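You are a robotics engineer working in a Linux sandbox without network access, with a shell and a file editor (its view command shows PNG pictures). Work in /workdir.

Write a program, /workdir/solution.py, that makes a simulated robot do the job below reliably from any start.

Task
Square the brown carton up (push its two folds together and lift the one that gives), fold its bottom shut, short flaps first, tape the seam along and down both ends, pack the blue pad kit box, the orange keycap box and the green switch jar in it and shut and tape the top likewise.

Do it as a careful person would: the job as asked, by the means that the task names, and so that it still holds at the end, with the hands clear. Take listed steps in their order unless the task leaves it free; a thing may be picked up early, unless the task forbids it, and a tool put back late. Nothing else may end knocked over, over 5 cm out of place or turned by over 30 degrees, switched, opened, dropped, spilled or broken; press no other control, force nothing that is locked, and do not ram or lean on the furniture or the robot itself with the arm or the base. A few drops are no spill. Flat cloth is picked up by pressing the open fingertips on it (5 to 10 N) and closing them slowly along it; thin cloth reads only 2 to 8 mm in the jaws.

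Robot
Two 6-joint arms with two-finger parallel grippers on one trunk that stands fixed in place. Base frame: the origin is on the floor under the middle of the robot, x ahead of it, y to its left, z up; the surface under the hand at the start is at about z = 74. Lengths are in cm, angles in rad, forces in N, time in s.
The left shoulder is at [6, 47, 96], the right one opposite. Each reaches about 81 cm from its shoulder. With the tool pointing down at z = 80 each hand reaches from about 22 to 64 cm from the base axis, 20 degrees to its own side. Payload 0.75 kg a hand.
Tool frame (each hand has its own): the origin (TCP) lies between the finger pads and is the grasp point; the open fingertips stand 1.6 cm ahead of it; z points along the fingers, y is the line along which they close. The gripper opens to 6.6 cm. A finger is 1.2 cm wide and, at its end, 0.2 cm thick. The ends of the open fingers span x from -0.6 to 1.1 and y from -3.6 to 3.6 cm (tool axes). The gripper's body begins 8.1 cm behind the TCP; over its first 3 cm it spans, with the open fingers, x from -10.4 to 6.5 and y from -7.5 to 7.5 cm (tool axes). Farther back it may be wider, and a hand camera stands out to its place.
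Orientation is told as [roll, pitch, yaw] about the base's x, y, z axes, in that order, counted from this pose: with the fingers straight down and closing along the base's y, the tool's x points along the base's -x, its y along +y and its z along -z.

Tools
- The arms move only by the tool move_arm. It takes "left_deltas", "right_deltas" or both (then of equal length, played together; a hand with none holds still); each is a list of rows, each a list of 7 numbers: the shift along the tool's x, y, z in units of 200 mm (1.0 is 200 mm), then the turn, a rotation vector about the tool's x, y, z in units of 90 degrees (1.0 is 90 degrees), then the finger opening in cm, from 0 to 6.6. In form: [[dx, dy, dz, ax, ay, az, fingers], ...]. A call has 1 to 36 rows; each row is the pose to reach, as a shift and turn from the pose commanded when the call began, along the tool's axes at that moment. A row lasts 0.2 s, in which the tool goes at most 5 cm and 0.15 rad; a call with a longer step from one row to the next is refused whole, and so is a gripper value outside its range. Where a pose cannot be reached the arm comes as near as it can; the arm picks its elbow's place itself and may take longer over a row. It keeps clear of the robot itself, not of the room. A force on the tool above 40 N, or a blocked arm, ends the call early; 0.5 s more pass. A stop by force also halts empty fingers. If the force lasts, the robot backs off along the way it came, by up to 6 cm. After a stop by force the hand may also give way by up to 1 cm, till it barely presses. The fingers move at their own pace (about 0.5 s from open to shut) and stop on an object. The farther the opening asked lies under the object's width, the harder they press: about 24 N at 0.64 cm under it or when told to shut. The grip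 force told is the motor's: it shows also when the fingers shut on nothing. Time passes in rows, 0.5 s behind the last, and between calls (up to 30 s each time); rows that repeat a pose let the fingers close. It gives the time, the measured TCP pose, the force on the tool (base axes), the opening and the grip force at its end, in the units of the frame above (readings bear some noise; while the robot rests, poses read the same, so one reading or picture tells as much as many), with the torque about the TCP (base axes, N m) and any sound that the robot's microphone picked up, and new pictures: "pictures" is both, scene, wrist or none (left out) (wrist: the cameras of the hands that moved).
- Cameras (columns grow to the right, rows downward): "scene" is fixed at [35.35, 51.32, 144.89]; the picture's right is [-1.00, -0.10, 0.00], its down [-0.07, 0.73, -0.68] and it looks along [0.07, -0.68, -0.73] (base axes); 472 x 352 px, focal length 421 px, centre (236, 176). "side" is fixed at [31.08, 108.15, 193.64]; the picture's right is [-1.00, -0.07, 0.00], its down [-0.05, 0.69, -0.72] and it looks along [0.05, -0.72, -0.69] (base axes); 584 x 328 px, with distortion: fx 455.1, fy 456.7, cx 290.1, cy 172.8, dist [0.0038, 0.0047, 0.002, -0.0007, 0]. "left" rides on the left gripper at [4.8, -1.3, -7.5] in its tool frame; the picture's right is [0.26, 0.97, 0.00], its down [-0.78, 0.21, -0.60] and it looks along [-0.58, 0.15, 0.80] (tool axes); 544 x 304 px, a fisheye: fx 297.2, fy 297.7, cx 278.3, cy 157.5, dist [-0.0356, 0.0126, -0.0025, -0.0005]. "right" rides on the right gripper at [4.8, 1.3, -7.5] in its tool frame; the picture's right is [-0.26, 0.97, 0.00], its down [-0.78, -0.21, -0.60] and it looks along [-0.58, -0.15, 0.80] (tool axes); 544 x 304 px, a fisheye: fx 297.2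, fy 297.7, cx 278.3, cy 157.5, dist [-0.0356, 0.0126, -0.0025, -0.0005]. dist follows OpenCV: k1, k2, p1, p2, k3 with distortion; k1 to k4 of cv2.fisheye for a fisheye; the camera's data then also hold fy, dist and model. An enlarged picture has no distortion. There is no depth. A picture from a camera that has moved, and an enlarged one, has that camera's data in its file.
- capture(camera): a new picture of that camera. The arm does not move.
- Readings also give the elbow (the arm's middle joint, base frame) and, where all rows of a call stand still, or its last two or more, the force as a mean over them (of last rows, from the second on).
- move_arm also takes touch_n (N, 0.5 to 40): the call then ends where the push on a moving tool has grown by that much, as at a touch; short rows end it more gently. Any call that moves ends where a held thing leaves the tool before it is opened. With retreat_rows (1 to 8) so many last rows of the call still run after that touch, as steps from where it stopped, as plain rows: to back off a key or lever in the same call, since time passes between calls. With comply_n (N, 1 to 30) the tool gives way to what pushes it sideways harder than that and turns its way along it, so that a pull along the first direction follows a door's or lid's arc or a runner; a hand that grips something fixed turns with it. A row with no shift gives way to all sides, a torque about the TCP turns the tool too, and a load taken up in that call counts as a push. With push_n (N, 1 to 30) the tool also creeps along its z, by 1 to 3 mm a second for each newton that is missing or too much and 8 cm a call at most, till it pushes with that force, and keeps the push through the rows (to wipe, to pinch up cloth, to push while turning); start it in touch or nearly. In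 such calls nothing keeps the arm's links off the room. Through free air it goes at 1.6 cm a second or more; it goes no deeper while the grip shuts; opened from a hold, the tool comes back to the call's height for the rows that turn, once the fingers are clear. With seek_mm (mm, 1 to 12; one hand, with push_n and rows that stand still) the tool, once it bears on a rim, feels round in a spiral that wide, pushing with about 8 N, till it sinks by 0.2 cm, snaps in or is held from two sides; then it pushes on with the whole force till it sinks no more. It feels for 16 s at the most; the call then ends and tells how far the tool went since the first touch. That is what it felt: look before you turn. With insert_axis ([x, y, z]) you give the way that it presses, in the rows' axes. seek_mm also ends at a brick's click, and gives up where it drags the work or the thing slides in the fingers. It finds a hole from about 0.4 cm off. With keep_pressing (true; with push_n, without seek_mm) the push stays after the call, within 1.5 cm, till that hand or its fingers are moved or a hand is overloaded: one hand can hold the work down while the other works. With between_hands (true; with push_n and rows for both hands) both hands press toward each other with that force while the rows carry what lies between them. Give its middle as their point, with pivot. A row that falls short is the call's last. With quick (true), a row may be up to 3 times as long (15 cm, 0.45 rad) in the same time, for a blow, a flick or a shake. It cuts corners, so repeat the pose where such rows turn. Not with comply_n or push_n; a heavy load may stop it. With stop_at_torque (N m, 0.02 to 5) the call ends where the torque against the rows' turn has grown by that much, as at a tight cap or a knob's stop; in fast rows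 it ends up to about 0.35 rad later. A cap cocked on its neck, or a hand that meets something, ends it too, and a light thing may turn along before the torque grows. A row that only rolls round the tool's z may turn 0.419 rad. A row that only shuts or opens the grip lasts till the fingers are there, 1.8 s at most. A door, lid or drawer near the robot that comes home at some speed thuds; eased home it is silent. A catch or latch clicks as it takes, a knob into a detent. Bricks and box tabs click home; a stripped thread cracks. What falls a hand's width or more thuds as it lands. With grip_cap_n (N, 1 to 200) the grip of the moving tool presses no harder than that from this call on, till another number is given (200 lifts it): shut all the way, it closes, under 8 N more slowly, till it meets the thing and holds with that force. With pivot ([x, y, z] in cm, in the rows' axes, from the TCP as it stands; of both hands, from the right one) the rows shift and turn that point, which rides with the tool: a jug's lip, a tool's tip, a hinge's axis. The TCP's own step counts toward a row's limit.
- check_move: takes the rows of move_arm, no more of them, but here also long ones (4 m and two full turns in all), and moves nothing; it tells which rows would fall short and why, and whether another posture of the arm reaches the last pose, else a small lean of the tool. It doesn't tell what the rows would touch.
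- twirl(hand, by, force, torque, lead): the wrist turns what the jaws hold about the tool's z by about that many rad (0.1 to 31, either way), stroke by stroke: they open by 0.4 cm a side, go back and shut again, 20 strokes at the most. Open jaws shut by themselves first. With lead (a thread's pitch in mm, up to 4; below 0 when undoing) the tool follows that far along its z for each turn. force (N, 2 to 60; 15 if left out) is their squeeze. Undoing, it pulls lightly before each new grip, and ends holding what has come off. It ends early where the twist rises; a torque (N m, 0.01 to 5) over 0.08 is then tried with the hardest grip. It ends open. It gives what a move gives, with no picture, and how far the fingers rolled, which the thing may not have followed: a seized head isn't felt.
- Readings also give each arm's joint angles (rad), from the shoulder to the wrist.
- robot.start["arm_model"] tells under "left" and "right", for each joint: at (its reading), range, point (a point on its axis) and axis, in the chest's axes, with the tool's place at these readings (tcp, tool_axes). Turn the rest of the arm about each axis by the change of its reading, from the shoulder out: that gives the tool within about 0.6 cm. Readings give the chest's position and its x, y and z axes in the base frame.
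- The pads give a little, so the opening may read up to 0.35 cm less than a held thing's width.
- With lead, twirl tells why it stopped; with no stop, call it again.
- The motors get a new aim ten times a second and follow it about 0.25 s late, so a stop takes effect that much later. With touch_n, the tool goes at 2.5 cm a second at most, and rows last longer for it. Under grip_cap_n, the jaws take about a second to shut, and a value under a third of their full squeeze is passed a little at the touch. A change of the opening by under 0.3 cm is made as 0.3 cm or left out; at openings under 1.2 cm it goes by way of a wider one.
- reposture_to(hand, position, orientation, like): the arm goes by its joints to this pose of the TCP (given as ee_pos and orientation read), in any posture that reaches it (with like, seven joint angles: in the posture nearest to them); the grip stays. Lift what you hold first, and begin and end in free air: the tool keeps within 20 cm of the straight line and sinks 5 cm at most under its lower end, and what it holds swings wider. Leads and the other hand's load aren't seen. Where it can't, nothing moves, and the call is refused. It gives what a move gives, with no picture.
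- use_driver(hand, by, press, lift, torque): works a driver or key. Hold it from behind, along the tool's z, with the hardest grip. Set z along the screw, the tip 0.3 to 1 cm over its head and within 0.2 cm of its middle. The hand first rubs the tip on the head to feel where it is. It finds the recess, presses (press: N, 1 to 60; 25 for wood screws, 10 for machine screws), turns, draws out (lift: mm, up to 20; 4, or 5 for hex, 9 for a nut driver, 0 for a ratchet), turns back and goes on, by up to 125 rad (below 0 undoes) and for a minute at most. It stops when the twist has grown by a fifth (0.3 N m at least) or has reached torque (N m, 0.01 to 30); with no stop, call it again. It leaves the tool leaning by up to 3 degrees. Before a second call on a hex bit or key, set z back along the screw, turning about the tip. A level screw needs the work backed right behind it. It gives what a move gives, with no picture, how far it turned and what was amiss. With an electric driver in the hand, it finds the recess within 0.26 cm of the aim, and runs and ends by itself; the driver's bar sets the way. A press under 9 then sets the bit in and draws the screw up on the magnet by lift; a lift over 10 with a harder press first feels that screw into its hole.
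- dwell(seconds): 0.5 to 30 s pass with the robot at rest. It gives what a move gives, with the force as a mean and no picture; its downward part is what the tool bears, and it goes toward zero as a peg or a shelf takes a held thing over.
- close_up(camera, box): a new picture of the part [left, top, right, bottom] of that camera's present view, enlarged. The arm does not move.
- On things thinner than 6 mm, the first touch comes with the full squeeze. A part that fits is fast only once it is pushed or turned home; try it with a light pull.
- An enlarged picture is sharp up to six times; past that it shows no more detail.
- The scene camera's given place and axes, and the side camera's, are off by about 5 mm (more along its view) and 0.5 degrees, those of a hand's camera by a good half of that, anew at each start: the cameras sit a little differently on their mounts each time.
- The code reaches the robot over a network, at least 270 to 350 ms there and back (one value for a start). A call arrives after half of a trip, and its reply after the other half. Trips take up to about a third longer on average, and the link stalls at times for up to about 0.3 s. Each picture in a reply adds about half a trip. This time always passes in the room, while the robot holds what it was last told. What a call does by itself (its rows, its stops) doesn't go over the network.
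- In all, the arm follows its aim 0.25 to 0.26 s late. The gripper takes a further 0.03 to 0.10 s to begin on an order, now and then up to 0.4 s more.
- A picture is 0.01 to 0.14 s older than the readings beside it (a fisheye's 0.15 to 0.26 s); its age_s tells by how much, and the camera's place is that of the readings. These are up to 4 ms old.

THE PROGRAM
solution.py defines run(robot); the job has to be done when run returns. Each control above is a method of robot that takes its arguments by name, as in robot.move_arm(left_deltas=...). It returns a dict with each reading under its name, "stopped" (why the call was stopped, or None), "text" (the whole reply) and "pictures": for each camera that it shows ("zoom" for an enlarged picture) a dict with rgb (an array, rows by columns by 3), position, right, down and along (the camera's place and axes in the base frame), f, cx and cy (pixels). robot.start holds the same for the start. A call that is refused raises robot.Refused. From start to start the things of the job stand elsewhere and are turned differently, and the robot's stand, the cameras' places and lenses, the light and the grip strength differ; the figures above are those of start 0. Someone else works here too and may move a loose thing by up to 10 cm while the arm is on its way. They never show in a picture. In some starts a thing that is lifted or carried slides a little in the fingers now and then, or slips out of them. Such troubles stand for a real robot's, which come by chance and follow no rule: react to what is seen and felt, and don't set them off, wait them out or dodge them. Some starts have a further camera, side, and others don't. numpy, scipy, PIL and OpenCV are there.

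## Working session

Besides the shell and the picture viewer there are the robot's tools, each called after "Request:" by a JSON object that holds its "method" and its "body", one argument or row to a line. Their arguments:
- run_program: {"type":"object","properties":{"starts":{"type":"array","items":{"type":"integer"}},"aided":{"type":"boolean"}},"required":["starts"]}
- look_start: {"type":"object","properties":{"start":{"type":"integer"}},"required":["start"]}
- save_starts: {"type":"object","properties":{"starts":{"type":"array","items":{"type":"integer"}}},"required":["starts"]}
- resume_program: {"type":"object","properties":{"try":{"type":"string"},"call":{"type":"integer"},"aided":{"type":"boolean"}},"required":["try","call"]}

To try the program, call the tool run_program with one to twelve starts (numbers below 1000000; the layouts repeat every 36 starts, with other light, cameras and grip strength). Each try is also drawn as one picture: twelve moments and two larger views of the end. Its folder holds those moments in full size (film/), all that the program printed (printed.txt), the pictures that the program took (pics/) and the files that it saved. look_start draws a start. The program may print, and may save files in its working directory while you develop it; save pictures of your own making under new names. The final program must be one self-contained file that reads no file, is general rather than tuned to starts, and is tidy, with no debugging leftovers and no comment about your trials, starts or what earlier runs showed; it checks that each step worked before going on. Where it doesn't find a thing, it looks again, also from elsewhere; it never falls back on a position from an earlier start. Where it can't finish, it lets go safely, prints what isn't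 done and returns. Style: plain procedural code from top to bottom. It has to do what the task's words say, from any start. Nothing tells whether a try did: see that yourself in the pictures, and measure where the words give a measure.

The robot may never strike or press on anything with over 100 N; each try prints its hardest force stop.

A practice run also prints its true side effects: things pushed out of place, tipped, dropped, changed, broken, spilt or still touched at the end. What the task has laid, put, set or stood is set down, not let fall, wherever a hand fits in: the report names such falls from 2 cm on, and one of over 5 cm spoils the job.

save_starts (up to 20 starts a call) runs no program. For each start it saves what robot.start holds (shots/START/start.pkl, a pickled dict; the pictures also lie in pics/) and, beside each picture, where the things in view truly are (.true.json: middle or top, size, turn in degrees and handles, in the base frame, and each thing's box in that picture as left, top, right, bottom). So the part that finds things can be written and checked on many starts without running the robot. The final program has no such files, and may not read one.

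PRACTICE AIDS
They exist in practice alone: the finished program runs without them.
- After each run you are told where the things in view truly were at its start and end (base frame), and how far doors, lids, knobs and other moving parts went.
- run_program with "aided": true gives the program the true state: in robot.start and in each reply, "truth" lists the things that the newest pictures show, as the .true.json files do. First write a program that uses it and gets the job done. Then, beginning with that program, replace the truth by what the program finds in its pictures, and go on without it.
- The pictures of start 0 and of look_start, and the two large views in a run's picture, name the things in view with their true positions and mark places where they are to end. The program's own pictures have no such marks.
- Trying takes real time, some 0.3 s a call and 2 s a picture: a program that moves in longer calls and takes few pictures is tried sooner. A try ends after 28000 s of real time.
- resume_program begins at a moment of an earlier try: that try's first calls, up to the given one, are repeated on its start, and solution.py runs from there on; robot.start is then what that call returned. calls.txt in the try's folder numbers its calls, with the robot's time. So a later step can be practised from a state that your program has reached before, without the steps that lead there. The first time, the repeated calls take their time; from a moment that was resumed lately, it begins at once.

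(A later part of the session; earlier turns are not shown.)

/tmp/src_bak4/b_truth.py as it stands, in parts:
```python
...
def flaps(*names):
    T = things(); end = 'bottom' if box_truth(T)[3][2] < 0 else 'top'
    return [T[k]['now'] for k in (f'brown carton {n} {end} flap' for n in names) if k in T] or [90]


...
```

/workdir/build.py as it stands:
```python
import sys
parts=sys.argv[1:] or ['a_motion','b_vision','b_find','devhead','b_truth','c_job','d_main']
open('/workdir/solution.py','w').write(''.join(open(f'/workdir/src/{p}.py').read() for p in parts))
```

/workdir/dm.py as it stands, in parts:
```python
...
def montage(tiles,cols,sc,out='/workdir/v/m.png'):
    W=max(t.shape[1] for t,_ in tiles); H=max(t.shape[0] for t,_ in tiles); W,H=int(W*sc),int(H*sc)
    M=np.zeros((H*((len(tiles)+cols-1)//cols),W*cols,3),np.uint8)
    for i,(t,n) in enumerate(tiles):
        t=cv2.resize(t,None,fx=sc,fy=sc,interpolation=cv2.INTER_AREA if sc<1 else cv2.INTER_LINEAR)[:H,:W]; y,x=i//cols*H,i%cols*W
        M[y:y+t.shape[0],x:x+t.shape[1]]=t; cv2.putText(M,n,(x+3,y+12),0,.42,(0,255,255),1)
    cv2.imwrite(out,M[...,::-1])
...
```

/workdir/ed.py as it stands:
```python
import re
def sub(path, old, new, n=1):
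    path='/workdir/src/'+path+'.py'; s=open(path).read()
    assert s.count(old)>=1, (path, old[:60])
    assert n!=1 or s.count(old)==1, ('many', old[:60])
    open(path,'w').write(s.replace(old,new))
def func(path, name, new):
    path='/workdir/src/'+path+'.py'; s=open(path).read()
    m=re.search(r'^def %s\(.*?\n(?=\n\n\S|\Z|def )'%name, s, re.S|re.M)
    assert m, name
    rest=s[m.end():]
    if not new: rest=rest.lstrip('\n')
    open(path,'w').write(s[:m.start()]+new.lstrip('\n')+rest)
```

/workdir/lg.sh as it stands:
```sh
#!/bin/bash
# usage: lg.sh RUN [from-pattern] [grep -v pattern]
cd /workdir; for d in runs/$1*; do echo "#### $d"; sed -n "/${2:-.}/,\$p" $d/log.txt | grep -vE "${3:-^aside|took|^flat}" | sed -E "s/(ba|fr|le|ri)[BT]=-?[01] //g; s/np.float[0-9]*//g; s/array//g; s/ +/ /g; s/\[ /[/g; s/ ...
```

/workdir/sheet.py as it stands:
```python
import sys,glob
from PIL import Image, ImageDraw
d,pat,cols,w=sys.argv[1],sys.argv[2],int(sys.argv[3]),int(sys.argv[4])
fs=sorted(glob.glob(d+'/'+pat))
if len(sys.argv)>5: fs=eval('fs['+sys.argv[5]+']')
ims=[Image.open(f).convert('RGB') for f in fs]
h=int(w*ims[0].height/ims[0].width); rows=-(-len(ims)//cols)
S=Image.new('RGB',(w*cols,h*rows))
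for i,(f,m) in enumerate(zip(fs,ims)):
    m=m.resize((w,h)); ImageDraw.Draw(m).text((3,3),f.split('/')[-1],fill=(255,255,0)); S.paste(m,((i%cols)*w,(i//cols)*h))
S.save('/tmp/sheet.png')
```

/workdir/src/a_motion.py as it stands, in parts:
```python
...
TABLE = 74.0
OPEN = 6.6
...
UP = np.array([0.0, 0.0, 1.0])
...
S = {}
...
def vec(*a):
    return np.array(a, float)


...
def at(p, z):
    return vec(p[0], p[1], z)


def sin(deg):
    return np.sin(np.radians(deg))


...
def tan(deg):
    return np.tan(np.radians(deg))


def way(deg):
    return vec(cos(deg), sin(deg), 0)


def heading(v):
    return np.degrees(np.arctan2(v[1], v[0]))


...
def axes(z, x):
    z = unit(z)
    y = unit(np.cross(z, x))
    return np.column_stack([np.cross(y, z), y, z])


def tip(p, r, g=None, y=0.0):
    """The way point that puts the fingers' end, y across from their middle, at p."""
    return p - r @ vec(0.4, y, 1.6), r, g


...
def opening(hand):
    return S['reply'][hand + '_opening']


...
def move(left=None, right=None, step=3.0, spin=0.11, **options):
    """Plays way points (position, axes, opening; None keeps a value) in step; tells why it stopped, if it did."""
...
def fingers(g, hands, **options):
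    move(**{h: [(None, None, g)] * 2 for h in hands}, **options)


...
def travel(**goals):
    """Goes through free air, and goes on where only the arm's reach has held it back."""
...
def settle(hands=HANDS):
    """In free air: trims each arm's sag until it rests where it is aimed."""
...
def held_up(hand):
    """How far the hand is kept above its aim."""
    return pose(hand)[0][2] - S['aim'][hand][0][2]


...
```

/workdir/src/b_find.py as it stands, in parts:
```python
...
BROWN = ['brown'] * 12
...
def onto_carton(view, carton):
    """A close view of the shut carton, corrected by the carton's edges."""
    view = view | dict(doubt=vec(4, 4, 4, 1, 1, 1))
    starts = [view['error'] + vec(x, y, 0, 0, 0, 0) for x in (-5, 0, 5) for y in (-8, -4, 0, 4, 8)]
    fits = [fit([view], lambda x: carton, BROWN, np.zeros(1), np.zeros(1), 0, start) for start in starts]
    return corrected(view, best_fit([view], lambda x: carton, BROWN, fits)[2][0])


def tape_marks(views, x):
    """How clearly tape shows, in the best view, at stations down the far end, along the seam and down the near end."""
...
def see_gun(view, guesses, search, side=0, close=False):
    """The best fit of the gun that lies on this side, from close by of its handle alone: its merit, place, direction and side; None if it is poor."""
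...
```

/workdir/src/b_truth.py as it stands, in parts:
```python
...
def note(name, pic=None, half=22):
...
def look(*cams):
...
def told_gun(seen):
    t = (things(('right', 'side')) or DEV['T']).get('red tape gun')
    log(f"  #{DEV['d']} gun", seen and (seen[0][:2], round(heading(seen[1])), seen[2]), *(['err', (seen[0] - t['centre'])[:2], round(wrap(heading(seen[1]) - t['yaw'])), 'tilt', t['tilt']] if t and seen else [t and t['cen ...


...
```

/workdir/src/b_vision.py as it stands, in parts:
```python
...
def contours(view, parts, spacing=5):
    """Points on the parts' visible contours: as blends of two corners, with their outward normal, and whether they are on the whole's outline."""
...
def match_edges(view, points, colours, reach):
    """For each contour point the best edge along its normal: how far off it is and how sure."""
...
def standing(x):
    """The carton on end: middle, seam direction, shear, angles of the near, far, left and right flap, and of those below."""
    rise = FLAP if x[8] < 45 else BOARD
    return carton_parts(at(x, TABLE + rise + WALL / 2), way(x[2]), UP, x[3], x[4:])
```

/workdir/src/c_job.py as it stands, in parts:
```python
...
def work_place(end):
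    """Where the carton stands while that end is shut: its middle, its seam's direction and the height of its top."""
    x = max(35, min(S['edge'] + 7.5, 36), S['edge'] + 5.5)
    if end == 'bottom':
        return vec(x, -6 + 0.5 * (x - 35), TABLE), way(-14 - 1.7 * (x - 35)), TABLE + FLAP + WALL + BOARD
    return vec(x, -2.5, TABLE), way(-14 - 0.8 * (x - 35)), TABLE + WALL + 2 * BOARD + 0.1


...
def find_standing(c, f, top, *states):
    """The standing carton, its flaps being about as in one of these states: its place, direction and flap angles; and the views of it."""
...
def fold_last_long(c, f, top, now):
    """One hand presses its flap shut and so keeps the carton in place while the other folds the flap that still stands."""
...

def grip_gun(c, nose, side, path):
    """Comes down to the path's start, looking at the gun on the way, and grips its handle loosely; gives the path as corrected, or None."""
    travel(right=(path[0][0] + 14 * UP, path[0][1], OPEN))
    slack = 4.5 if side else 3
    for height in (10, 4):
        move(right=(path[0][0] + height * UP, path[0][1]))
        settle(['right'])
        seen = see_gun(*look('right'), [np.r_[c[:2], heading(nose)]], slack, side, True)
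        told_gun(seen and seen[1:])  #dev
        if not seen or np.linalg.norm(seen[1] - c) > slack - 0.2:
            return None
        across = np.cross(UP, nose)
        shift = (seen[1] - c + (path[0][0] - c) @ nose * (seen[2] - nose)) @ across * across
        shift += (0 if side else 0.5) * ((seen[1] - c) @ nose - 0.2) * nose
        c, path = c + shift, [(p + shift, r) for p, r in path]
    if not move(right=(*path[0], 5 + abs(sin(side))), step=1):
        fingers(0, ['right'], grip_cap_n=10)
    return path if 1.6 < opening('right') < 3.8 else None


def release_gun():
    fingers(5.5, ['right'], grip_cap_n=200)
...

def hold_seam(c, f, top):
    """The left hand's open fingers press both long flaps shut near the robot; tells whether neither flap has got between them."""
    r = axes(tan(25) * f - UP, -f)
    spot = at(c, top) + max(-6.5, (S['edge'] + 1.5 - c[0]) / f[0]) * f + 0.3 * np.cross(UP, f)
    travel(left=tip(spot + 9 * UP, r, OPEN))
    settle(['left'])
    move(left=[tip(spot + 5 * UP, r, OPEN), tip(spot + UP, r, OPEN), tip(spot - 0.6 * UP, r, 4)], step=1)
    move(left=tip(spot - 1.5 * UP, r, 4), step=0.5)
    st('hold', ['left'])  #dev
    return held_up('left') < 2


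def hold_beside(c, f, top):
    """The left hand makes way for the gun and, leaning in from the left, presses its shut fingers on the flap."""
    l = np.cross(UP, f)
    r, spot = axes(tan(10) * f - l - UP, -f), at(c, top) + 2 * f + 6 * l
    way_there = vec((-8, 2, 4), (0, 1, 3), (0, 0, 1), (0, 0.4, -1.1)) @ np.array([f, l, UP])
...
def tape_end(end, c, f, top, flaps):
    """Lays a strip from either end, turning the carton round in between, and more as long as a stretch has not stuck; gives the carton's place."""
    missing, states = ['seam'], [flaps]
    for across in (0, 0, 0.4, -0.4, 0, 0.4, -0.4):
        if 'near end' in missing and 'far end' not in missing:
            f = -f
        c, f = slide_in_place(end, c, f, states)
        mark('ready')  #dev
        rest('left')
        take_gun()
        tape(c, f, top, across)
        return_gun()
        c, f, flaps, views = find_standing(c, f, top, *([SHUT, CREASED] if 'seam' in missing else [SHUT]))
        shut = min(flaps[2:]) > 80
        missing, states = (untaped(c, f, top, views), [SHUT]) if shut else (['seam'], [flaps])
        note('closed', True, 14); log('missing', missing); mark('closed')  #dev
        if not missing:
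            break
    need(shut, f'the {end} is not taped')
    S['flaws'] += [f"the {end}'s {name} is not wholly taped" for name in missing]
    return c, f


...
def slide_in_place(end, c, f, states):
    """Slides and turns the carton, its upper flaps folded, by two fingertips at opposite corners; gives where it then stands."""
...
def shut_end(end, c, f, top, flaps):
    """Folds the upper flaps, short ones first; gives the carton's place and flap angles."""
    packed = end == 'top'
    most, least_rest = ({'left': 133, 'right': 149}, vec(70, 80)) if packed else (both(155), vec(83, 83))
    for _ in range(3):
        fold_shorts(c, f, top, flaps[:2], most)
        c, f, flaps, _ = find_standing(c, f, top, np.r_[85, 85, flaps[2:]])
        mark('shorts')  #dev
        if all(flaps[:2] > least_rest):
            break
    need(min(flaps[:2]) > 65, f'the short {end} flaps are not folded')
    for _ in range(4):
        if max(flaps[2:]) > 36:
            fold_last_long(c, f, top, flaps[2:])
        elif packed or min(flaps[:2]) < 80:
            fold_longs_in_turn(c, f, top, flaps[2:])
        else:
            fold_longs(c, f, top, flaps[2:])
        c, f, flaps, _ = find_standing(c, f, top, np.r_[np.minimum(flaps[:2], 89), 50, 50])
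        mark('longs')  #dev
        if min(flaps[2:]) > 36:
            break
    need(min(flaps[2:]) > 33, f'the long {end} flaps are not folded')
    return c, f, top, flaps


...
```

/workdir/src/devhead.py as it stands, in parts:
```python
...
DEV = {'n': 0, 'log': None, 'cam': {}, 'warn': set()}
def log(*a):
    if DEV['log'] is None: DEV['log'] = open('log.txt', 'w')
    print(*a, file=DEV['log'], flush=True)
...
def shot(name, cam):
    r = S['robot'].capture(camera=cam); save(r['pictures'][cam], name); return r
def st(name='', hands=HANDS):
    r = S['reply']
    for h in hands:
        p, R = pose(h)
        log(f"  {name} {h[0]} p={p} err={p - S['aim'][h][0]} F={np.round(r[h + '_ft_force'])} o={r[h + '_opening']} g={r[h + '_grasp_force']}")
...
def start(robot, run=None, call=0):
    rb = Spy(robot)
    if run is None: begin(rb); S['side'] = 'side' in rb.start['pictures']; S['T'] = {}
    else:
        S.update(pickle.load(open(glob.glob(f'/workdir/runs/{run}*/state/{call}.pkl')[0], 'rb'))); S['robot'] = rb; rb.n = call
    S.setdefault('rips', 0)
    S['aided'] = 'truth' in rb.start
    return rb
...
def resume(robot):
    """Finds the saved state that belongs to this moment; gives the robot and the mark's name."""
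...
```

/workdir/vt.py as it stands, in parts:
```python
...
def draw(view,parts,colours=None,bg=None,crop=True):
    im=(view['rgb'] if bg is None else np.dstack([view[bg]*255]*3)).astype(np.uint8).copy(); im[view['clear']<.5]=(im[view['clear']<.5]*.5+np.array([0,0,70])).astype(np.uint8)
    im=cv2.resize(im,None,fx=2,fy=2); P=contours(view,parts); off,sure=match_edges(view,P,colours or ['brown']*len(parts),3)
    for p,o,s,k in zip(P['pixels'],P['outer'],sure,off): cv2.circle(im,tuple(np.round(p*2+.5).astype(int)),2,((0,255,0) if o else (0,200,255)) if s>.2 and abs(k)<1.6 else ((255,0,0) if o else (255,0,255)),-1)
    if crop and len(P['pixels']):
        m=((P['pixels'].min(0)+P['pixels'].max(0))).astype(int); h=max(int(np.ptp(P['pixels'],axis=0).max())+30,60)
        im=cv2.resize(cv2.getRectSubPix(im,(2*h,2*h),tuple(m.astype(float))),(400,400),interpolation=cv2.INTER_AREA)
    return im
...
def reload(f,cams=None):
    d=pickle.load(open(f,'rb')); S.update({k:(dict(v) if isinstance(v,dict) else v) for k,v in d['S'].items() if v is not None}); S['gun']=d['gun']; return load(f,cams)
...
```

View /tmp/a.png

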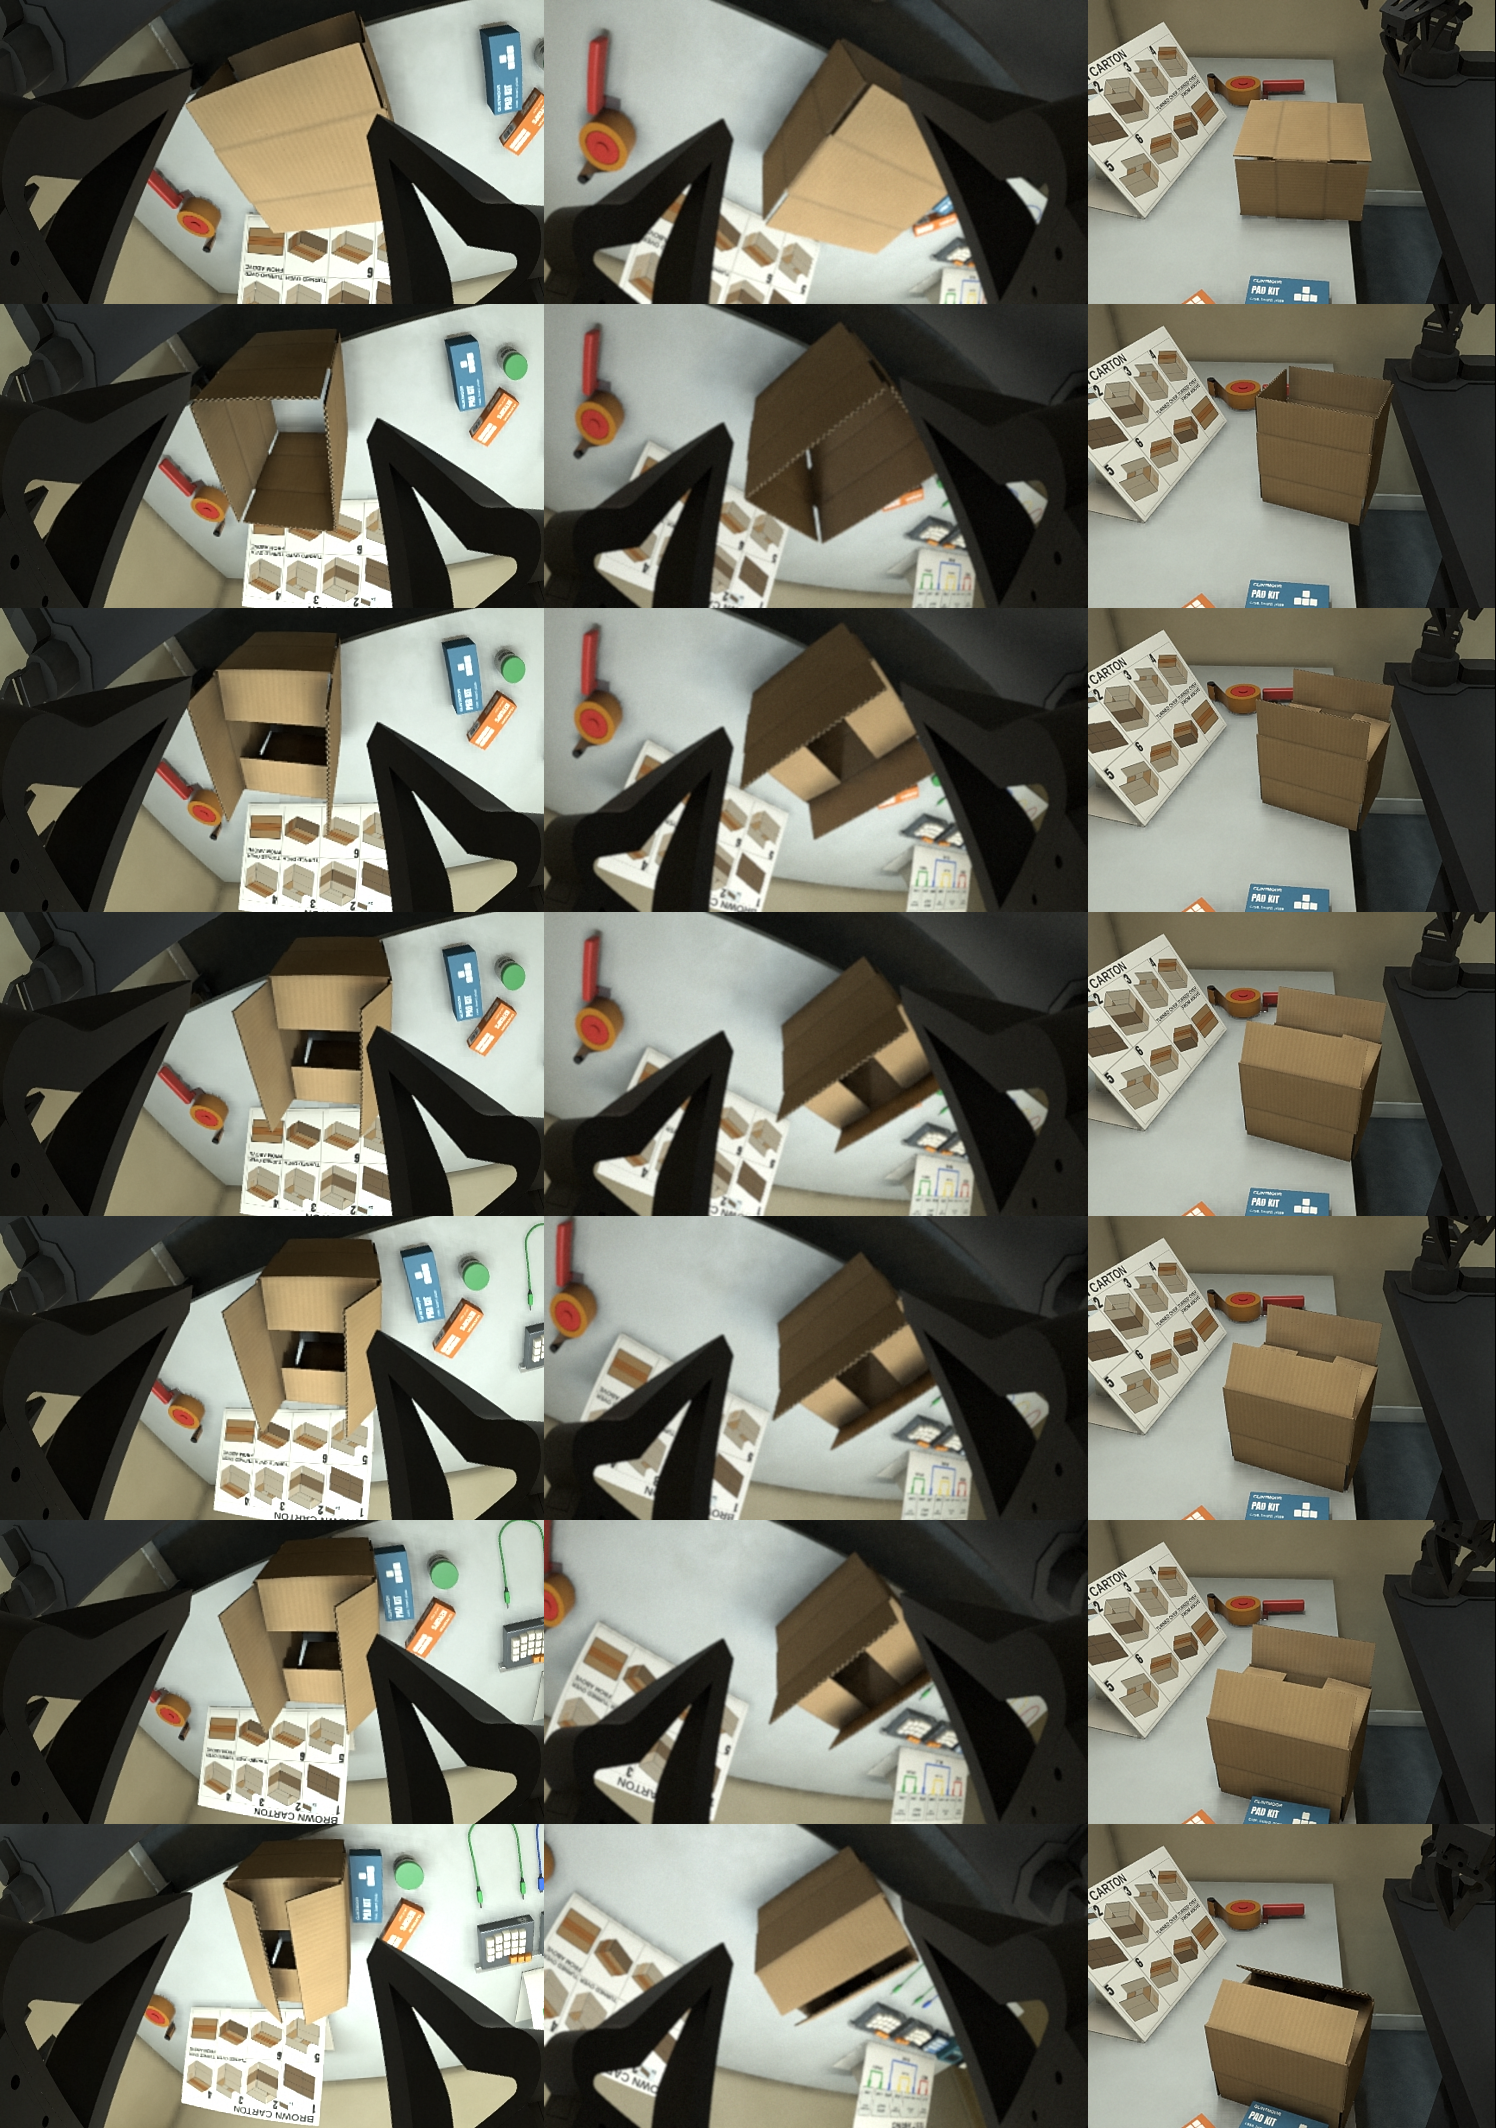

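```bash
cd /workdir && export OMP_NUM_THREADS=1 OPENBLAS_NUM_THREADS=1 && cat > /tmp/e.py <<'E'
from ed import *
func('c_job','grip_gun','''
def grip_gun(c, nose, side, path):
    """Comes down behind the path's start, looking at the gun on the way, and grips its handle loosely; gives the path as corrected, or None."""
    travel(right=(path[0][0] + 14 * UP, path[0][1], OPEN))
    across = np.cross(UP, nose)
    for height in (10, 4):
        move(right=(path[0][0] + height * UP, path[0][1]))
        settle(['right'])
        seen = see_gun(*look('right'), [np.r_[c[:2], heading(nose)]], 4.5 if side else 3, side, True)
        told_gun(seen and seen[1:])  #dev
        if not seen or np.linalg.norm(seen[1] - c) > 4.3:
            return None
        shift = (seen[1] - c + (path[0][0] - c) @ nose * (seen[2] - nose)) @ across * across
        shift += (0 if side else 0.5) * np.clip((seen[1] - c) @ nose - 0.2, -1.6, 1.6) * nose
        c, path = c + shift, [(p + shift, r) for p, r in path]
    (p, r), g = path[0], 5 + abs(sin(side))
    behind = p - (0 if side else 2) * nose
    if not move(right=[(behind + 3.5 * UP, r, g), (behind, r), (p, r)], step=1):
        fingers(0, ['right'], grip_cap_n=10)
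    return path if 1.6 < opening('right') < 3.8 else None
''')
func('c_job','hold_seam','''
def hold_seam(c, f, top):
    """The left hand's open fingers press both long flaps shut near the robot, a little aside if a finger gets between them; tells whether they do."""
    r = axes(tan(25) * f - UP, -f)
    for across in (0.3, 1.4, -0.8, 2.2, -1.6):
        spot = at(c, top) + max(-6.5, (S['edge'] + 1.5 - c[0]) / f[0]) * f + across * np.cross(UP, f)
        travel(left=tip(spot + 9 * UP, r, OPEN))
        settle(['left'])
        move(left=[tip(spot + 5 * UP, r, OPEN), tip(spot + UP, r, OPEN), tip(spot - 0.6 * UP, r, 4)], step=1)
        move(left=tip(spot - 1.5 * UP, r, 4), step=0.5)
        st('hold', ['left']); DEV.get('zoom') and (note('hold'), shot('hold', 'left'))  #dev
        if held_up('left') < 2.3:
            return True
        move(left=tip(spot + 6 * UP, r, 4), step=1)
    return False
''')
sub('c_job','''        if max(flaps[2:]) > 36:
            fold_last_long''','''        if max(flaps[2:]) > max(min(flaps[2:]) + 15, 22) or max(flaps[2:]) > 36:
            fold_last_long''')
sub('c_job','''    missing, states = ['seam'], [flaps]
    for across in (0, 0, 0.4, -0.4, 0, 0.4, -0.4):
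        if 'near end' in missing and 'far end' not in missing:
            f = -f
''','''    missing, states, strips = ['seam'], [flaps], 0
    for across in (0, 0, 0.4, -0.4, 0, 0.4, -0.4, 0):
        if 'near end' in missing and ('far end' not in missing or strips > 1):
            f, strips = -f, 0
''')
sub('c_job','''        shut = min(flaps[2:]) > 80
''','''        shut = min(flaps[2:]) > 80
        strips += shut
''')
sub('b_find','''    view = view | dict(doubt=vec(4, 4, 4, 1, 1, 1))
    starts = [view['error'] + vec(x, y, 0, 0, 0, 0) for x in (-5, 0, 5) for y in (-8, -4, 0, 4, 8)]
''','''    view = view | dict(doubt=vec(6, 6, 6, 1.2, 1.2, 1.2))
    starts = [view['error'] / 2 + vec(x, y, 0, 0, 0, 0) for x in (-5, 0, 5) for y in range(-12, 13, 4)]
''')
E
PYTHONPATH=. python3 /tmp/e.py; cat > t72.py <<'E'
from vt import *
T=[]
fs=[f for r in ('090',) for f in sorted(glob.glob(f'/workdir/runs/{r}*/data/*_untaped.pkl'),key=lambda f:(f.split('/')[3],int(f.split('/')[-1].split('_')[0]))) if not ('204' in f and int(f.split('/')[-1].split('_')[0])>125)]
t=time.time()
for fn in fs:
    d=reload(fn); x=d['args']['x']; V=[onto_carton(v,standing(x)) for v in d['views']]; m=tape_marks(V,x)
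    P=[contours(v,standing(x)) for v in V]; sh=[]
    for v,p in zip(V,P):
        off,sure=match_edges(v,p,BROWN,3); sh.append(round(float(np.mean(((sure>.2)&(abs(off)<1.6))[p['outer']])),2))
    print(d['tag'][:7],(100*m[0]).astype(int),(100*m[2]).astype(int),sh,end=' | ' if len(T)%2==0 else '\n')
    T.append((draw(V[1],standing(x)),d['tag'][:7],sh[1]))
print(time.time()-t)
montage([t[:2] for t in sorted(T,key=lambda t:t[2])[:8]],4,0.8,'/tmp/a.png')
E
python3 t72.py
```

```text
191 28_ [27 28 28 28] [0 0 0 0] [0.96, 0.8] | 191 44_ [26 26 26 25] [72 63 62 57] [0.91, 0.75]
191 75_ [26 27 28 27] [ 2  1  0 15] [0.89, 0.87] | 191 88_ [25 27 27 27] [23 22 26 32] [0.78, 0.77]
197 27_ [18 20 20 20] [0 0 0 0] [0.93, 0.75] | 197 40_ [19 19 20 19] [90 85 86 87] [0.76, 0.77]
197 69_ [20 19 20 22] [ 0  0  0 22] [0.87, 0.77] | 197 83_ [20 21 21 21] [42 41 35 36] [0.81, 0.75]
199 29_ [22 24 23 22] [0 0 0 0] [0.86, 0.87] | 199 42_ [23 24 22 23] [75 73 67 65] [0.91, 0.68]
199 73_ [24 24 24 26] [ 0  0  0 36] [0.81, 0.62] | 199 87_ [23 24 23 23] [48 49 48 52] [0.8, 0.5]
201 50_ [23 27 24 25] [0 0 0 0] [0.96, 0.89] | 201 65_ [23 24 25 25] [87 84 80 76] [0.93, 0.79]
201 110 [28 27 27 28] [0 0 0 7] [0.8, 0.78] | 201 128 [26 27 26 25] [19 18 17 24] [0.91, 0.78]
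202 50_ [25 27 26 25] [0 0 0 0] [0.73, 0.58] | 203 33_ [22 22 23 22] [0 0 0 0] [0.88, 0.77]
203 47_ [24 24 23 23] [63 59 56 53] [0.91, 0.79] | 203 78_ [24 24 25 26] [ 3  0  0 11] [0.78, 0.87]
203 94_ [22 24 24 23] [25 25 29 32] [0.86, 0.89] | 204 38_ [23 28 27 26] [0 0 0 0] [0.91, 0.9]
204 67_ [25 26 27 26] [64 61 55 55] [0.96, 0.88] | 204 105 [24 25 25 28] [0 0 0 3] [0.77, 0.93]
204 121 [28 25 28 26] [0 0 0 3] [0.78, 0.87] | 205 29_ [23 23 22 21] [0 0 1 0] [0.54, 0.73]
205 42_ [23 22 22 23] [69 65 64 62] [0.79, 0.69] | 205 69_ [22 24 24 24] [ 0  0  0 11] [0.69, 0.7]
205 84_ [22 25 25 23] [14 11 13 14] [0.89, 0.82] | 206 37_ [26 27 27 22] [1 0 0 0] [0.91, 0.59]
206 50_ [24 25 26 25] [72 64 57 54] [0.94, 0.74] | 206 77_ [28 27 27 28] [0 0 1 6] [0.88, 0.74]
206 91_ [24 26 25 22] [19 20 22 25] [0.92, 0.89] | 207 31_ [25 26 26 26] [0 0 0 0] [0.65, 0.51]
207 44_ [23 25 25 24] [97 95 88 86] [0.84, 0.85] | 207 73_ [25 24 26 27] [0 0 1 2] [0.87, 0.85]
207 88_ [24 25 26 26] [48 39 29 14] [0.85, 0.79] | 90.69762659072876
```

View /tmp/a.png

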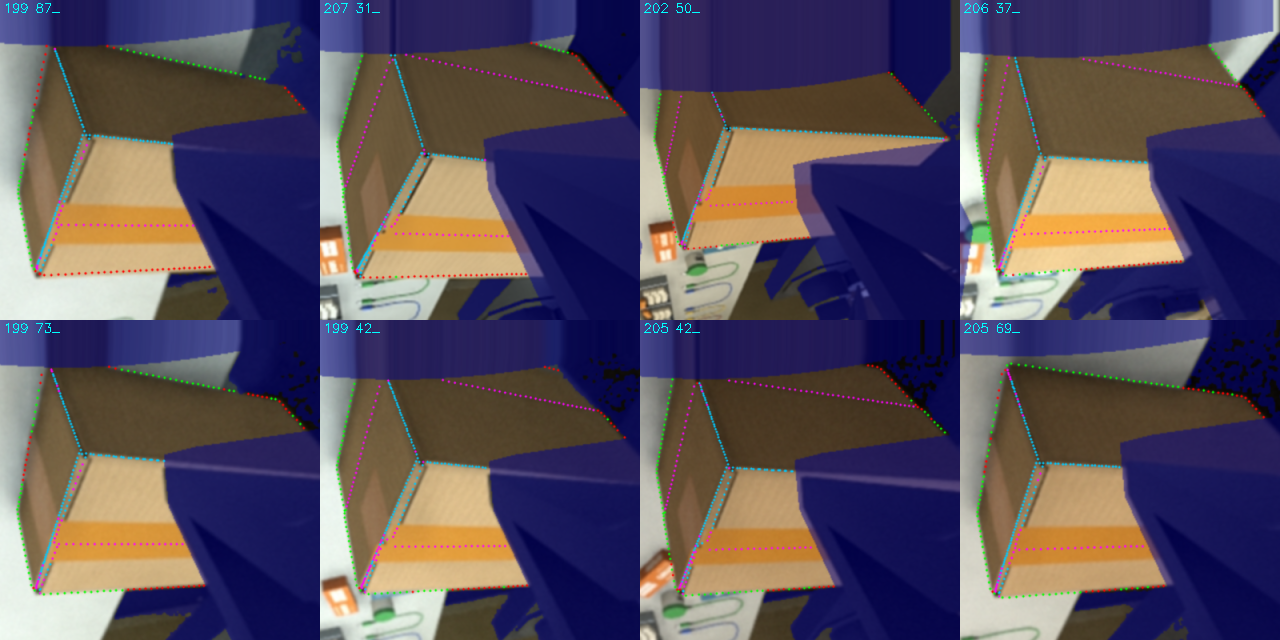

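```bash
cd /workdir && cat > src/t_x.py <<'E'


def run(robot):
    found = resume(robot) if '199' not in os.getcwd()[-3:] else None
    DEV['zoom'] = 1
    try:
        if found:
            x = S['carton']; end = 'bottom' if x[8] < 45 else 'top'
            tape_end(end, at(x, TABLE), way(x[2]), work_place(end)[2], x[4:8])
        else:
            start(robot); S['edge'] = 33; DEV['flaps'] = 1
            c, f, top = work_place('bottom')
            c, f, flaps, _ = find_standing(c + vec(0, 4, 0), f, top, vec(85, 85, 30, 0))
            c, f, flaps, _ = find_standing(c, f, top, vec(85, 85, 30, 0))
            fold_last_long(c, f, top, flaps[2:])
            c, f, flaps, _ = find_standing(c, f, top, vec(85, 85, 50, 50))
            slide_in_place('bottom', c, f, [flaps])
        log('END', S['flaws'])
    except Exception as trouble:
        import traceback; log('FAILED', trouble if isinstance(trouble, Failed) else traceback.format_exc()[-900:])
E
python3 build.py a_motion b_vision b_find devhead b_truth c_job t_x
```

```text
(no output)
```

Request:
{"method": "resume_program", "body": {
  "try": "089_start199",
  "call": 283,
  "aided": true
}}

```text
start 199: the program ran to its end; ended at 466 s after 0 calls; force stops 0; side effects: none; picture: runs/091_start199/film.png
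truly, at the start (base frame, cm): brown carton middle [48.2, -4.4, 74.2], turned -87.0 degrees; blue pad kit box middle [47.6, 16.2, 75.9], turned 89.0 degrees; brown carton inside top [43.8, -4.7, 81.8], turned -87.0 degrees; orange keycap box middle [57.3, 15.6, 75.3], turned 97.0 degrees; green switch jar middle [66.1, 15.2, 76.2], turned -113.0 degrees; brown carton back bottom flap middle [40.2, -19.9, 75.1], turned to 0.0 degrees (shut 90.0, open 0.0); brown carton front bottom flap middle [39.4, -4.9, 74.2], turned to 0.0 degrees (shut 90.0, open 0.0); brown carton left bottom flap middle [39.5, -1.4, 74.8], turned to 0.0 degrees (shut 90.0, open 0.0); brown carton back wall middle [49.1, -19.4, 75.1], turned to 178.0 degrees (shut 90.0, open 0.0); brown carton left wall middle [48.0, -0.9, 74.8], turned to 2.0 degrees (shut 90.0, open 0.0); brown carton back top flap middle [57.9, -18.9, 75.1], turned to 0.0 degrees (shut 90.0, open 0.0); brown carton front top flap middle [57.1, -3.9, 74.2], turned to 0.0 degrees (shut 90.0, open 0.0); brown carton left top flap middle [56.5, -0.4, 74.8], turned to 0.0 degrees (shut 90.0, open 0.0); green plug middle [53.4, 48.5, 74.5], turned -90.0 degrees
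truly, at the end (base frame, cm): brown carton middle [43.7, 10.3, 86.6], turned 163.0 degrees; blue pad kit box middle [44.6, 25.9, 75.9], turned 178.0 degrees; brown carton inside top [41.5, 2.9, 91.1], turned 163.0 degrees; orange keycap box middle [56.0, 30.8, 75.3], turned -42.0 degrees; green switch jar middle [44.2, 35.6, 76.3], turned -81.0 degrees; brown carton right bottom flap middle [34.1, 5.1, 91.6], turned to 85.6 degrees (shut 90.0, open 0.0); brown carton back bottom flap middle [38.3, -5.1, 95.4], turned to -14.8 degrees (shut 90.0, open 0.0); brown carton front bottom flap middle [43.2, 8.5, 95.1], turned to 29.0 degrees (shut 90.0, open 0.0); brown carton right wall middle [30.5, 6.3, 86.6], turned to 87.4 degrees (shut 90.0, open 0.0); brown carton back wall middle [38.6, -4.2, 86.6], turned to 92.6 degrees (shut 90.0, open 0.0); brown carton left bottom flap middle [48.2, 1.0, 91.4], turned to 88.7 degrees (shut 90.0, open 0.0); brown carton right top flap middle [30.5, 6.4, 78.1], turned to -0.0 degrees (shut 90.0, open 0.0); brown carton left wall middle [51.8, -0.3, 86.6], turned to 87.4 degrees (shut 90.0, open 0.0); brown carton back top flap middle [38.5, -4.5, 77.8], turned to -4.1 degrees (shut 90.0, open 0.0)
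truly, parts that move: brown carton back bottom flap turns from 90 (shut) to 0 (open) degrees: 0 at the start, -32.9 to 21.7 on the way, -14.8 at the end; brown carton front bottom flap turns from 90 (shut) to 0 (open) degrees: 0 at the start, -3.4 to 57.6 on the way, 29 at the end; brown carton left bottom flap turns from 90 (shut) to 0 (open) degrees: 0 at the start, 0 to 151 on the way, 88.7 at the end; brown carton back wall turns from 90 (shut) to 0 (open) degrees: 178 at the start, 45 to 178 on the way, 92.6 at the end; brown carton left wall turns from 90 (shut) to 0 (open) degrees: 2 at the start, 2 to 135 on the way, 87.4 at the end; brown carton back top flap turns from 90 (shut) to 0 (open) degrees: 0 at the start, -18.5 to 1 on the way, -4.1 at the end; brown carton front top flap turns from 90 (shut) to 0 (open) degrees: 0 at the start, -1.3 to 12.1 on the way, 0.3 at the end; brown carton left top flap turns from 90 (shut) to 0 (open) degrees: 0 at the start, 0 to 0 on the way, 0 at the end
```

Request:
{"method": "resume_program", "body": {
  "try": "090_start202",
  "call": 552,
  "aided": true
}}

```text
start 202: the program ran to its end; ended at 1265 s after 250 calls; force stops 0; side effects: none; picture: runs/092_start202/film.png
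truly, at the start (base frame, cm): brown carton middle [38.0, -5.5, 74.2], turned -104.0 degrees; blue pad kit box middle [33.1, 16.5, 75.9], turned -94.0 degrees; brown carton inside top [33.7, -4.5, 81.8], turned -104.0 degrees; orange keycap box middle [45.2, 17.8, 75.3], turned 76.0 degrees; green switch jar middle [55.1, 12.4, 76.2], turned -73.0 degrees; brown carton back wall middle [34.4, -20.1, 75.1], turned to 178.0 degrees (shut 90.0, open 0.0); brown carton back bottom flap middle [25.8, -18.0, 75.1], turned to 0.0 degrees (shut 90.0, open 0.0); brown carton back top flap middle [43.1, -22.2, 75.1], turned to 0.0 degrees (shut 90.0, open 0.0); brown carton front bottom flap middle [29.4, -3.4, 74.2], turned to 0.0 degrees (shut 90.0, open 0.0); brown carton left wall middle [38.8, -2.1, 74.8], turned to 2.0 degrees (shut 90.0, open 0.0); brown carton left bottom flap middle [30.6, -0.1, 74.8], turned to 0.0 degrees (shut 90.0, open 0.0); brown carton front top flap middle [46.6, -7.6, 74.2], turned to 0.0 degrees (shut 90.0, open 0.0); brown carton left top flap middle [47.1, -4.1, 74.8], turned to 0.0 degrees (shut 90.0, open 0.0); leaflet middle [66.8, -19.0, 87.3], turned -92.0 degrees; green plug middle [43.4, 43.5, 74.5], turned -90.0 degrees; green cable middle [33.8, 48.5, 74.3]
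truly, at the end (base frame, cm): brown carton middle [34.1, -17.4, 89.5], turned -154.0 degrees; blue pad kit box middle [34.3, 25.6, 75.9], turned -1.0 degrees; orange keycap box middle [49.2, 24.0, 75.3], turned 89.0 degrees; green switch jar middle [42.2, 35.3, 76.3], turned -43.0 degrees; brown carton front top flap middle [30.2, -9.4, 89.5], turned to 0.2 degrees (shut 90.0, open 0.0); brown carton right top flap middle [20.1, -14.8, 81.9], turned to 0.1 degrees (shut 90.0, open 0.0); brown carton right wall middle [23.8, -22.5, 81.8], turned to 87.4 degrees (shut 90.0, open 0.0); brown carton front bottom flap middle [37.4, -24.1, 86.6], turned to 50.4 degrees (shut 90.0, open 0.0); brown carton left bottom flap middle [42.6, -18.6, 82.0], turned to 88.7 degrees (shut 90.0, open 0.0); brown carton left top flap middle [40.2, -5.0, 81.8], turned to 0.0 degrees (shut 90.0, open 0.0)
truly, parts that move: brown carton back wall turns from 90 (shut) to 0 (open) degrees: 178 at the start, 45 to 178 on the way, 92.6 at the end; brown carton back bottom flap turns from 90 (shut) to 0 (open) degrees: 0 at the start, -10.4 to 90.3 on the way, 8.5 at the end; brown carton back top flap turns from 90 (shut) to 0 (open) degrees: 0 at the start, -5.6 to 9.8 on the way, 5 at the end; brown carton front bottom flap turns from 90 (shut) to 0 (open) degrees: 0 at the start, -10.4 to 90.4 on the way, 50.4 at the end; brown carton left wall turns from 90 (shut) to 0 (open) degrees: 2 at the start, 2 to 135 on the way, 87.4 at the end; brown carton left bottom flap turns from 90 (shut) to 0 (open) degrees: 0 at the start, 0 to 145.3 on the way, 88.7 at the end; brown carton front top flap turns from 90 (shut) to 0 (open) degrees: 0 at the start, -4.6 to 4.3 on the way, 0.2 at the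 end; brown carton left top flap turns from 90 (shut) to 0 (open) degrees: 0 at the start, 0 to 0 on the way, 0 at the end
```

```bash
cd /workdir && cat runs/091_start199/printed.txt | tail -5;  ./lg.sh 092 | cut -c1-170; ls runs/092_start202
```

```text
#### runs/092_start202
resumed 090_start202 == longs call 552 t=856
placed? [-0.9 -0.1] -3
== ready call 552 t=856
 #1 gun (([51.8, -51.4]), -4, 0) err [-0.7 0.1] 2 tilt 0
 #2 gun (([54.2, -52.7]), -3, 0) err [1.7 -1.2] 3 tilt 0
 #3 gun (([54.6, -52.2]), -1, 0) err [2.1 -0.7] 5 tilt 0
 gun up r p=[48.8 -53.9 86.3] err=[-0.1 -0.1 -0.7] F=[4 1 -7] o=2.18 g=32.7
 #4 side 0.98 [13.5 -0.2 3.1 0.2 13 ] share 0.79 err [0 0.9 0.2 -0.7 0.4]
 #5 side 0.95 [14.9 0.2 1.4 -1.6 17.2] share 0.77 err [-0.1 1.2 0.6 -2.4 -0.5]
 hold l p=[27.6 -4.4 95 ] err=[-0.1 -0.6 2.7] F=[-2 -2 24] o=4.26 g=8.8
hold: t=953 c=[34.2 -8.4 86.6] az=166 w=[0 0 -1] baB=47 baT=3 frB=62 frT=-3 leB=88 leW=89 riB=91 
 hold l p=[28 -3.2 95 ] err=[-0.1 -0.5 2.7] F=[-2 -3 20] o=4.16 g=9.6
hold: t=965 c=[34.2 -8.1 86.6] az=166 w=[0 0 -1] baB=47 baT=3 frB=51 frT=-4 leB=88 leW=89 riB=90 
 TEXT 622 stopped in row 4 (left hand): the held thing left the tool; the commanded pose is now the measured one
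 STOPPED 622 stopped in row 4 (left hand): the held thing left the tool; the commanded pose is now the measured one
 hold l p=[27.1 -5.2 95 ] err=[-0.3 -0.5 2.7] F=[-3 2 22] o=4.19 g=10.4
hold: t=975 c=[33.9 -9.8 86.6] az=169 w=[0 0 -1] baB=47 baT=3 frB=51 frT=-5 leB=88 leW=89 riB=90 
 TEXT 629 stopped in row 4 (left hand): the held thing left the tool; the commanded pose is now the measured one
 STOPPED 629 stopped in row 4 (left hand): the held thing left the tool; the commanded pose is now the measured one
 hold l p=[28.4 -2.1 93.8] err=[0.2 -0.2 1.6] F=[-2 -1 9] o=3.97 g=0.3
hold: t=987 c=[34 -8.3 86.6] az=167 w=[0 0 -1] baB=47 frB=90 frT=2 leB=90 leW=89 riB=90 
 #6 front [14.9 -2.5 2.1 6.6 17.9] share 0.00 err [-0.1 -1.6 1.3 1.8 0 ]
 #7 front [14.8 -1 1.3 0.3 17.4] share 0.00 err [-0.3 -2.2 0.5 1.2 -0.1]
 hover e=[-0.2 -0.3 0.6] F=[-7 -8 -9] roller [15.4 2.2 1.6 -1.7 18.7] box [0.5 -2.2 4.2]
== hover call 654 t=1001
 wall e=[1.7 -0.7 0.9] F=[5 0 0] roller [12.7 2.5 -5.3 -1.7 12.7] box [0.5 -2.2 4.2]
 rips 8.7 0.8 0 0 0
 wall e=[2.1 -0.8 0.8] F=[7 0 -1] roller [12.9 2.1 -5.5 -0.7 14.2] box [0.5 -2.3 4.2]
 rips 8 0.8 0 0 0
 wall e=[2 -0.8 1 ] F=[6 -1 0] roller [12.7 1.6 -5.5 -1.1 14.8] box [0.3 -2.4 3.6]
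 rips 7.6 -0.2 0 0 0
 wall e=[2.2 -0.9 0.7] F=[8 -1 -0] roller [12.8 3.5 -6 -0.5 14.9] box [0.3 -2.4 3.6]
 rips 7.2 1.9 0 0 0
 on e=[1.6 -0.6 0.6] F=[11 6 -1] roller [12.7 2 -1.4 -1 16.7] box [0.3 -2.4 3.6]
 on e=[0.3 -0.2 3 ] F=[-4 -4 3] roller [10.5 3.7 1 -3.6 13.4] box [0.2 -2.4 3 ]
 #8 front [9.3 2.5 2 -8.1 12.2] share 0.00 err [-1.2 -1.2 1 -4.5 -1.2]
 along e=[0.5 -0.3 3.1] F=[6 4 12] roller [4.6 1.1 1 2.2 13.1] box [0.2 -2.4 3 ]
 along e=[0.3 0 3.3] F=[4 3 11] roller [-7.3 1.6 1.1 3.3 11.6] box [0.2 -2.4 3 ]
== taped call 698 t=1106
 LIMIT 710 right [5] [46.3 -52.9 93.7] [-0.2, 0.23, 1.69, 0.11, 1.23, 3.01] 44.5
 #9 gun (([51.5, -52.9]), -9, 0) err [-0.7 0.1] 2 tilt 0
 gun off home [-1.5 -1.1] -4
 #10 standing [31.7 -15.3 -36.9 87.3 90 90 90 90 ] share 0.09
 truth? told_standing ValueError('slice step cannot be zero')
 #11 standing [32.2 -15.5 -36.5 87.5 90 90 90 90 ] share 0.07
 truth? told_standing ValueError('slice step cannot be zero')
 #12 standing [32.5 -14.7 31.3 89.6 90 90.6 92.3 91.5] share 0.51
 truth? told_standing ValueError('slice step cannot be zero')
 LIMIT 743 right ['far'] [40.7 -14.5 107.1] [0.63, 0.65, 0.6, 0.33, 2.08, -1.32] 59.3
 LIMIT 743 right [4, 'far'] [44 -15.7 104 ] [0.57, 0.81, 0.42, 0.37, 2.16, -1.56] 60.2
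 LIMIT 745 right [4, 'far'] [52.3 -16.7 100.6] [0.46, 1.02, 0.21, 0.42, 2.24, -1.92] 65.7
 LIMIT 746 right ['far'] [49.6 -17.9 100.2] [0.46, 0.97, 0.24, 0.41, 2.12, -1.94] 60.6
 marks 0 0 0 0 | 0 0 0 0 0 0 0 0 0 0 0 0 0 0 0 0 0 0 0 0 0 0 0 0 | 0 0 0 0
closed: t=1194 c=[33.7 -18.4 81.8] az=-149 w=[-0.5 0.9 0 ] baB=8 baT=5 frB=50 leB=89 leW=87 
missing ['far end', 'seam', 'near end']
== closed call 754 t=1194
placed? [-2.5 -8.7] 45
 LIMIT 754 right ['far'] [49.2 -17.8 100.8] [0.47, 0.9, 0.36, 0.39, 2.06, -1.85] 60.4
 press l p=[36.1 -6 91.8] err=[-0.2 -0.3 0.1] F=[1 -2 3] o=0.0 g=25.9
 press r p=[26.4 -24 97 ] err=[-2.7 -1 1.7] F=[0 0 1] o=0.0 g=23.8
 dragged l p=[43.4 -2.8 91.9] err=[-0.1 -0.1 0.2] F=[-9 10 -1] o=0.0 g=26.1
 dragged r p=[22.9 -9.9 96.8] err=[-3.8 -1.1 1.4] F=[-3 -6 -2] o=0.0 g=23.2
 #14 standing [32.5 -15 7.9 95.8 90 90 90 90 ] share 0.12
 truth? told_standing ValueError('slice step cannot be zero')
 #15 standing [33.1 -14.9 -34.4 86 90 90 90 90 ] share 0.08
 truth? told_standing ValueError('slice step cannot be zero')
 #16 standing [31.9 -13.3 31 86.7 90 90 90 90 ] share 0.36
 truth? told_standing ValueError('slice step cannot be zero')
FAILED the carton does not stand as it should
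calls.txt
data
film
film.png
log.txt
pics
printed.txt
s01_hold.png
s02_hold.png
s03_hold.png
s04_hold.png
s05_closed.png
solution.py
state
```

```bash
cd /workdir && ls runs/091_start199; cat runs/091_start199/log.txt; python3 sheet.py runs/092_start202 's0*' 3 544
```

```text
calls.txt
film
film.png
log.txt
pics
printed.txt
solution.py
FAILED Traceback (most recent call last):
  File "solution.py", line 2216, in run
    start(robot); S['edge'] = 33; DEV['flaps'] = 1
    ~~~~~^^^^^^^
  File "solution.py", line 929, in start
    if run is None: begin(rb); S['side'] = 'side' in rb.start['pictures']; S['T'] = {}
                    ~~~~~^^^^
  File "solution.py", line 301, in begin
    (p, r), picture = pose(h), robot.start['pictures'][h]
                               ~~~~~~~~~~~~~~~~~~~~~~~^^^
KeyError: 'left'
```

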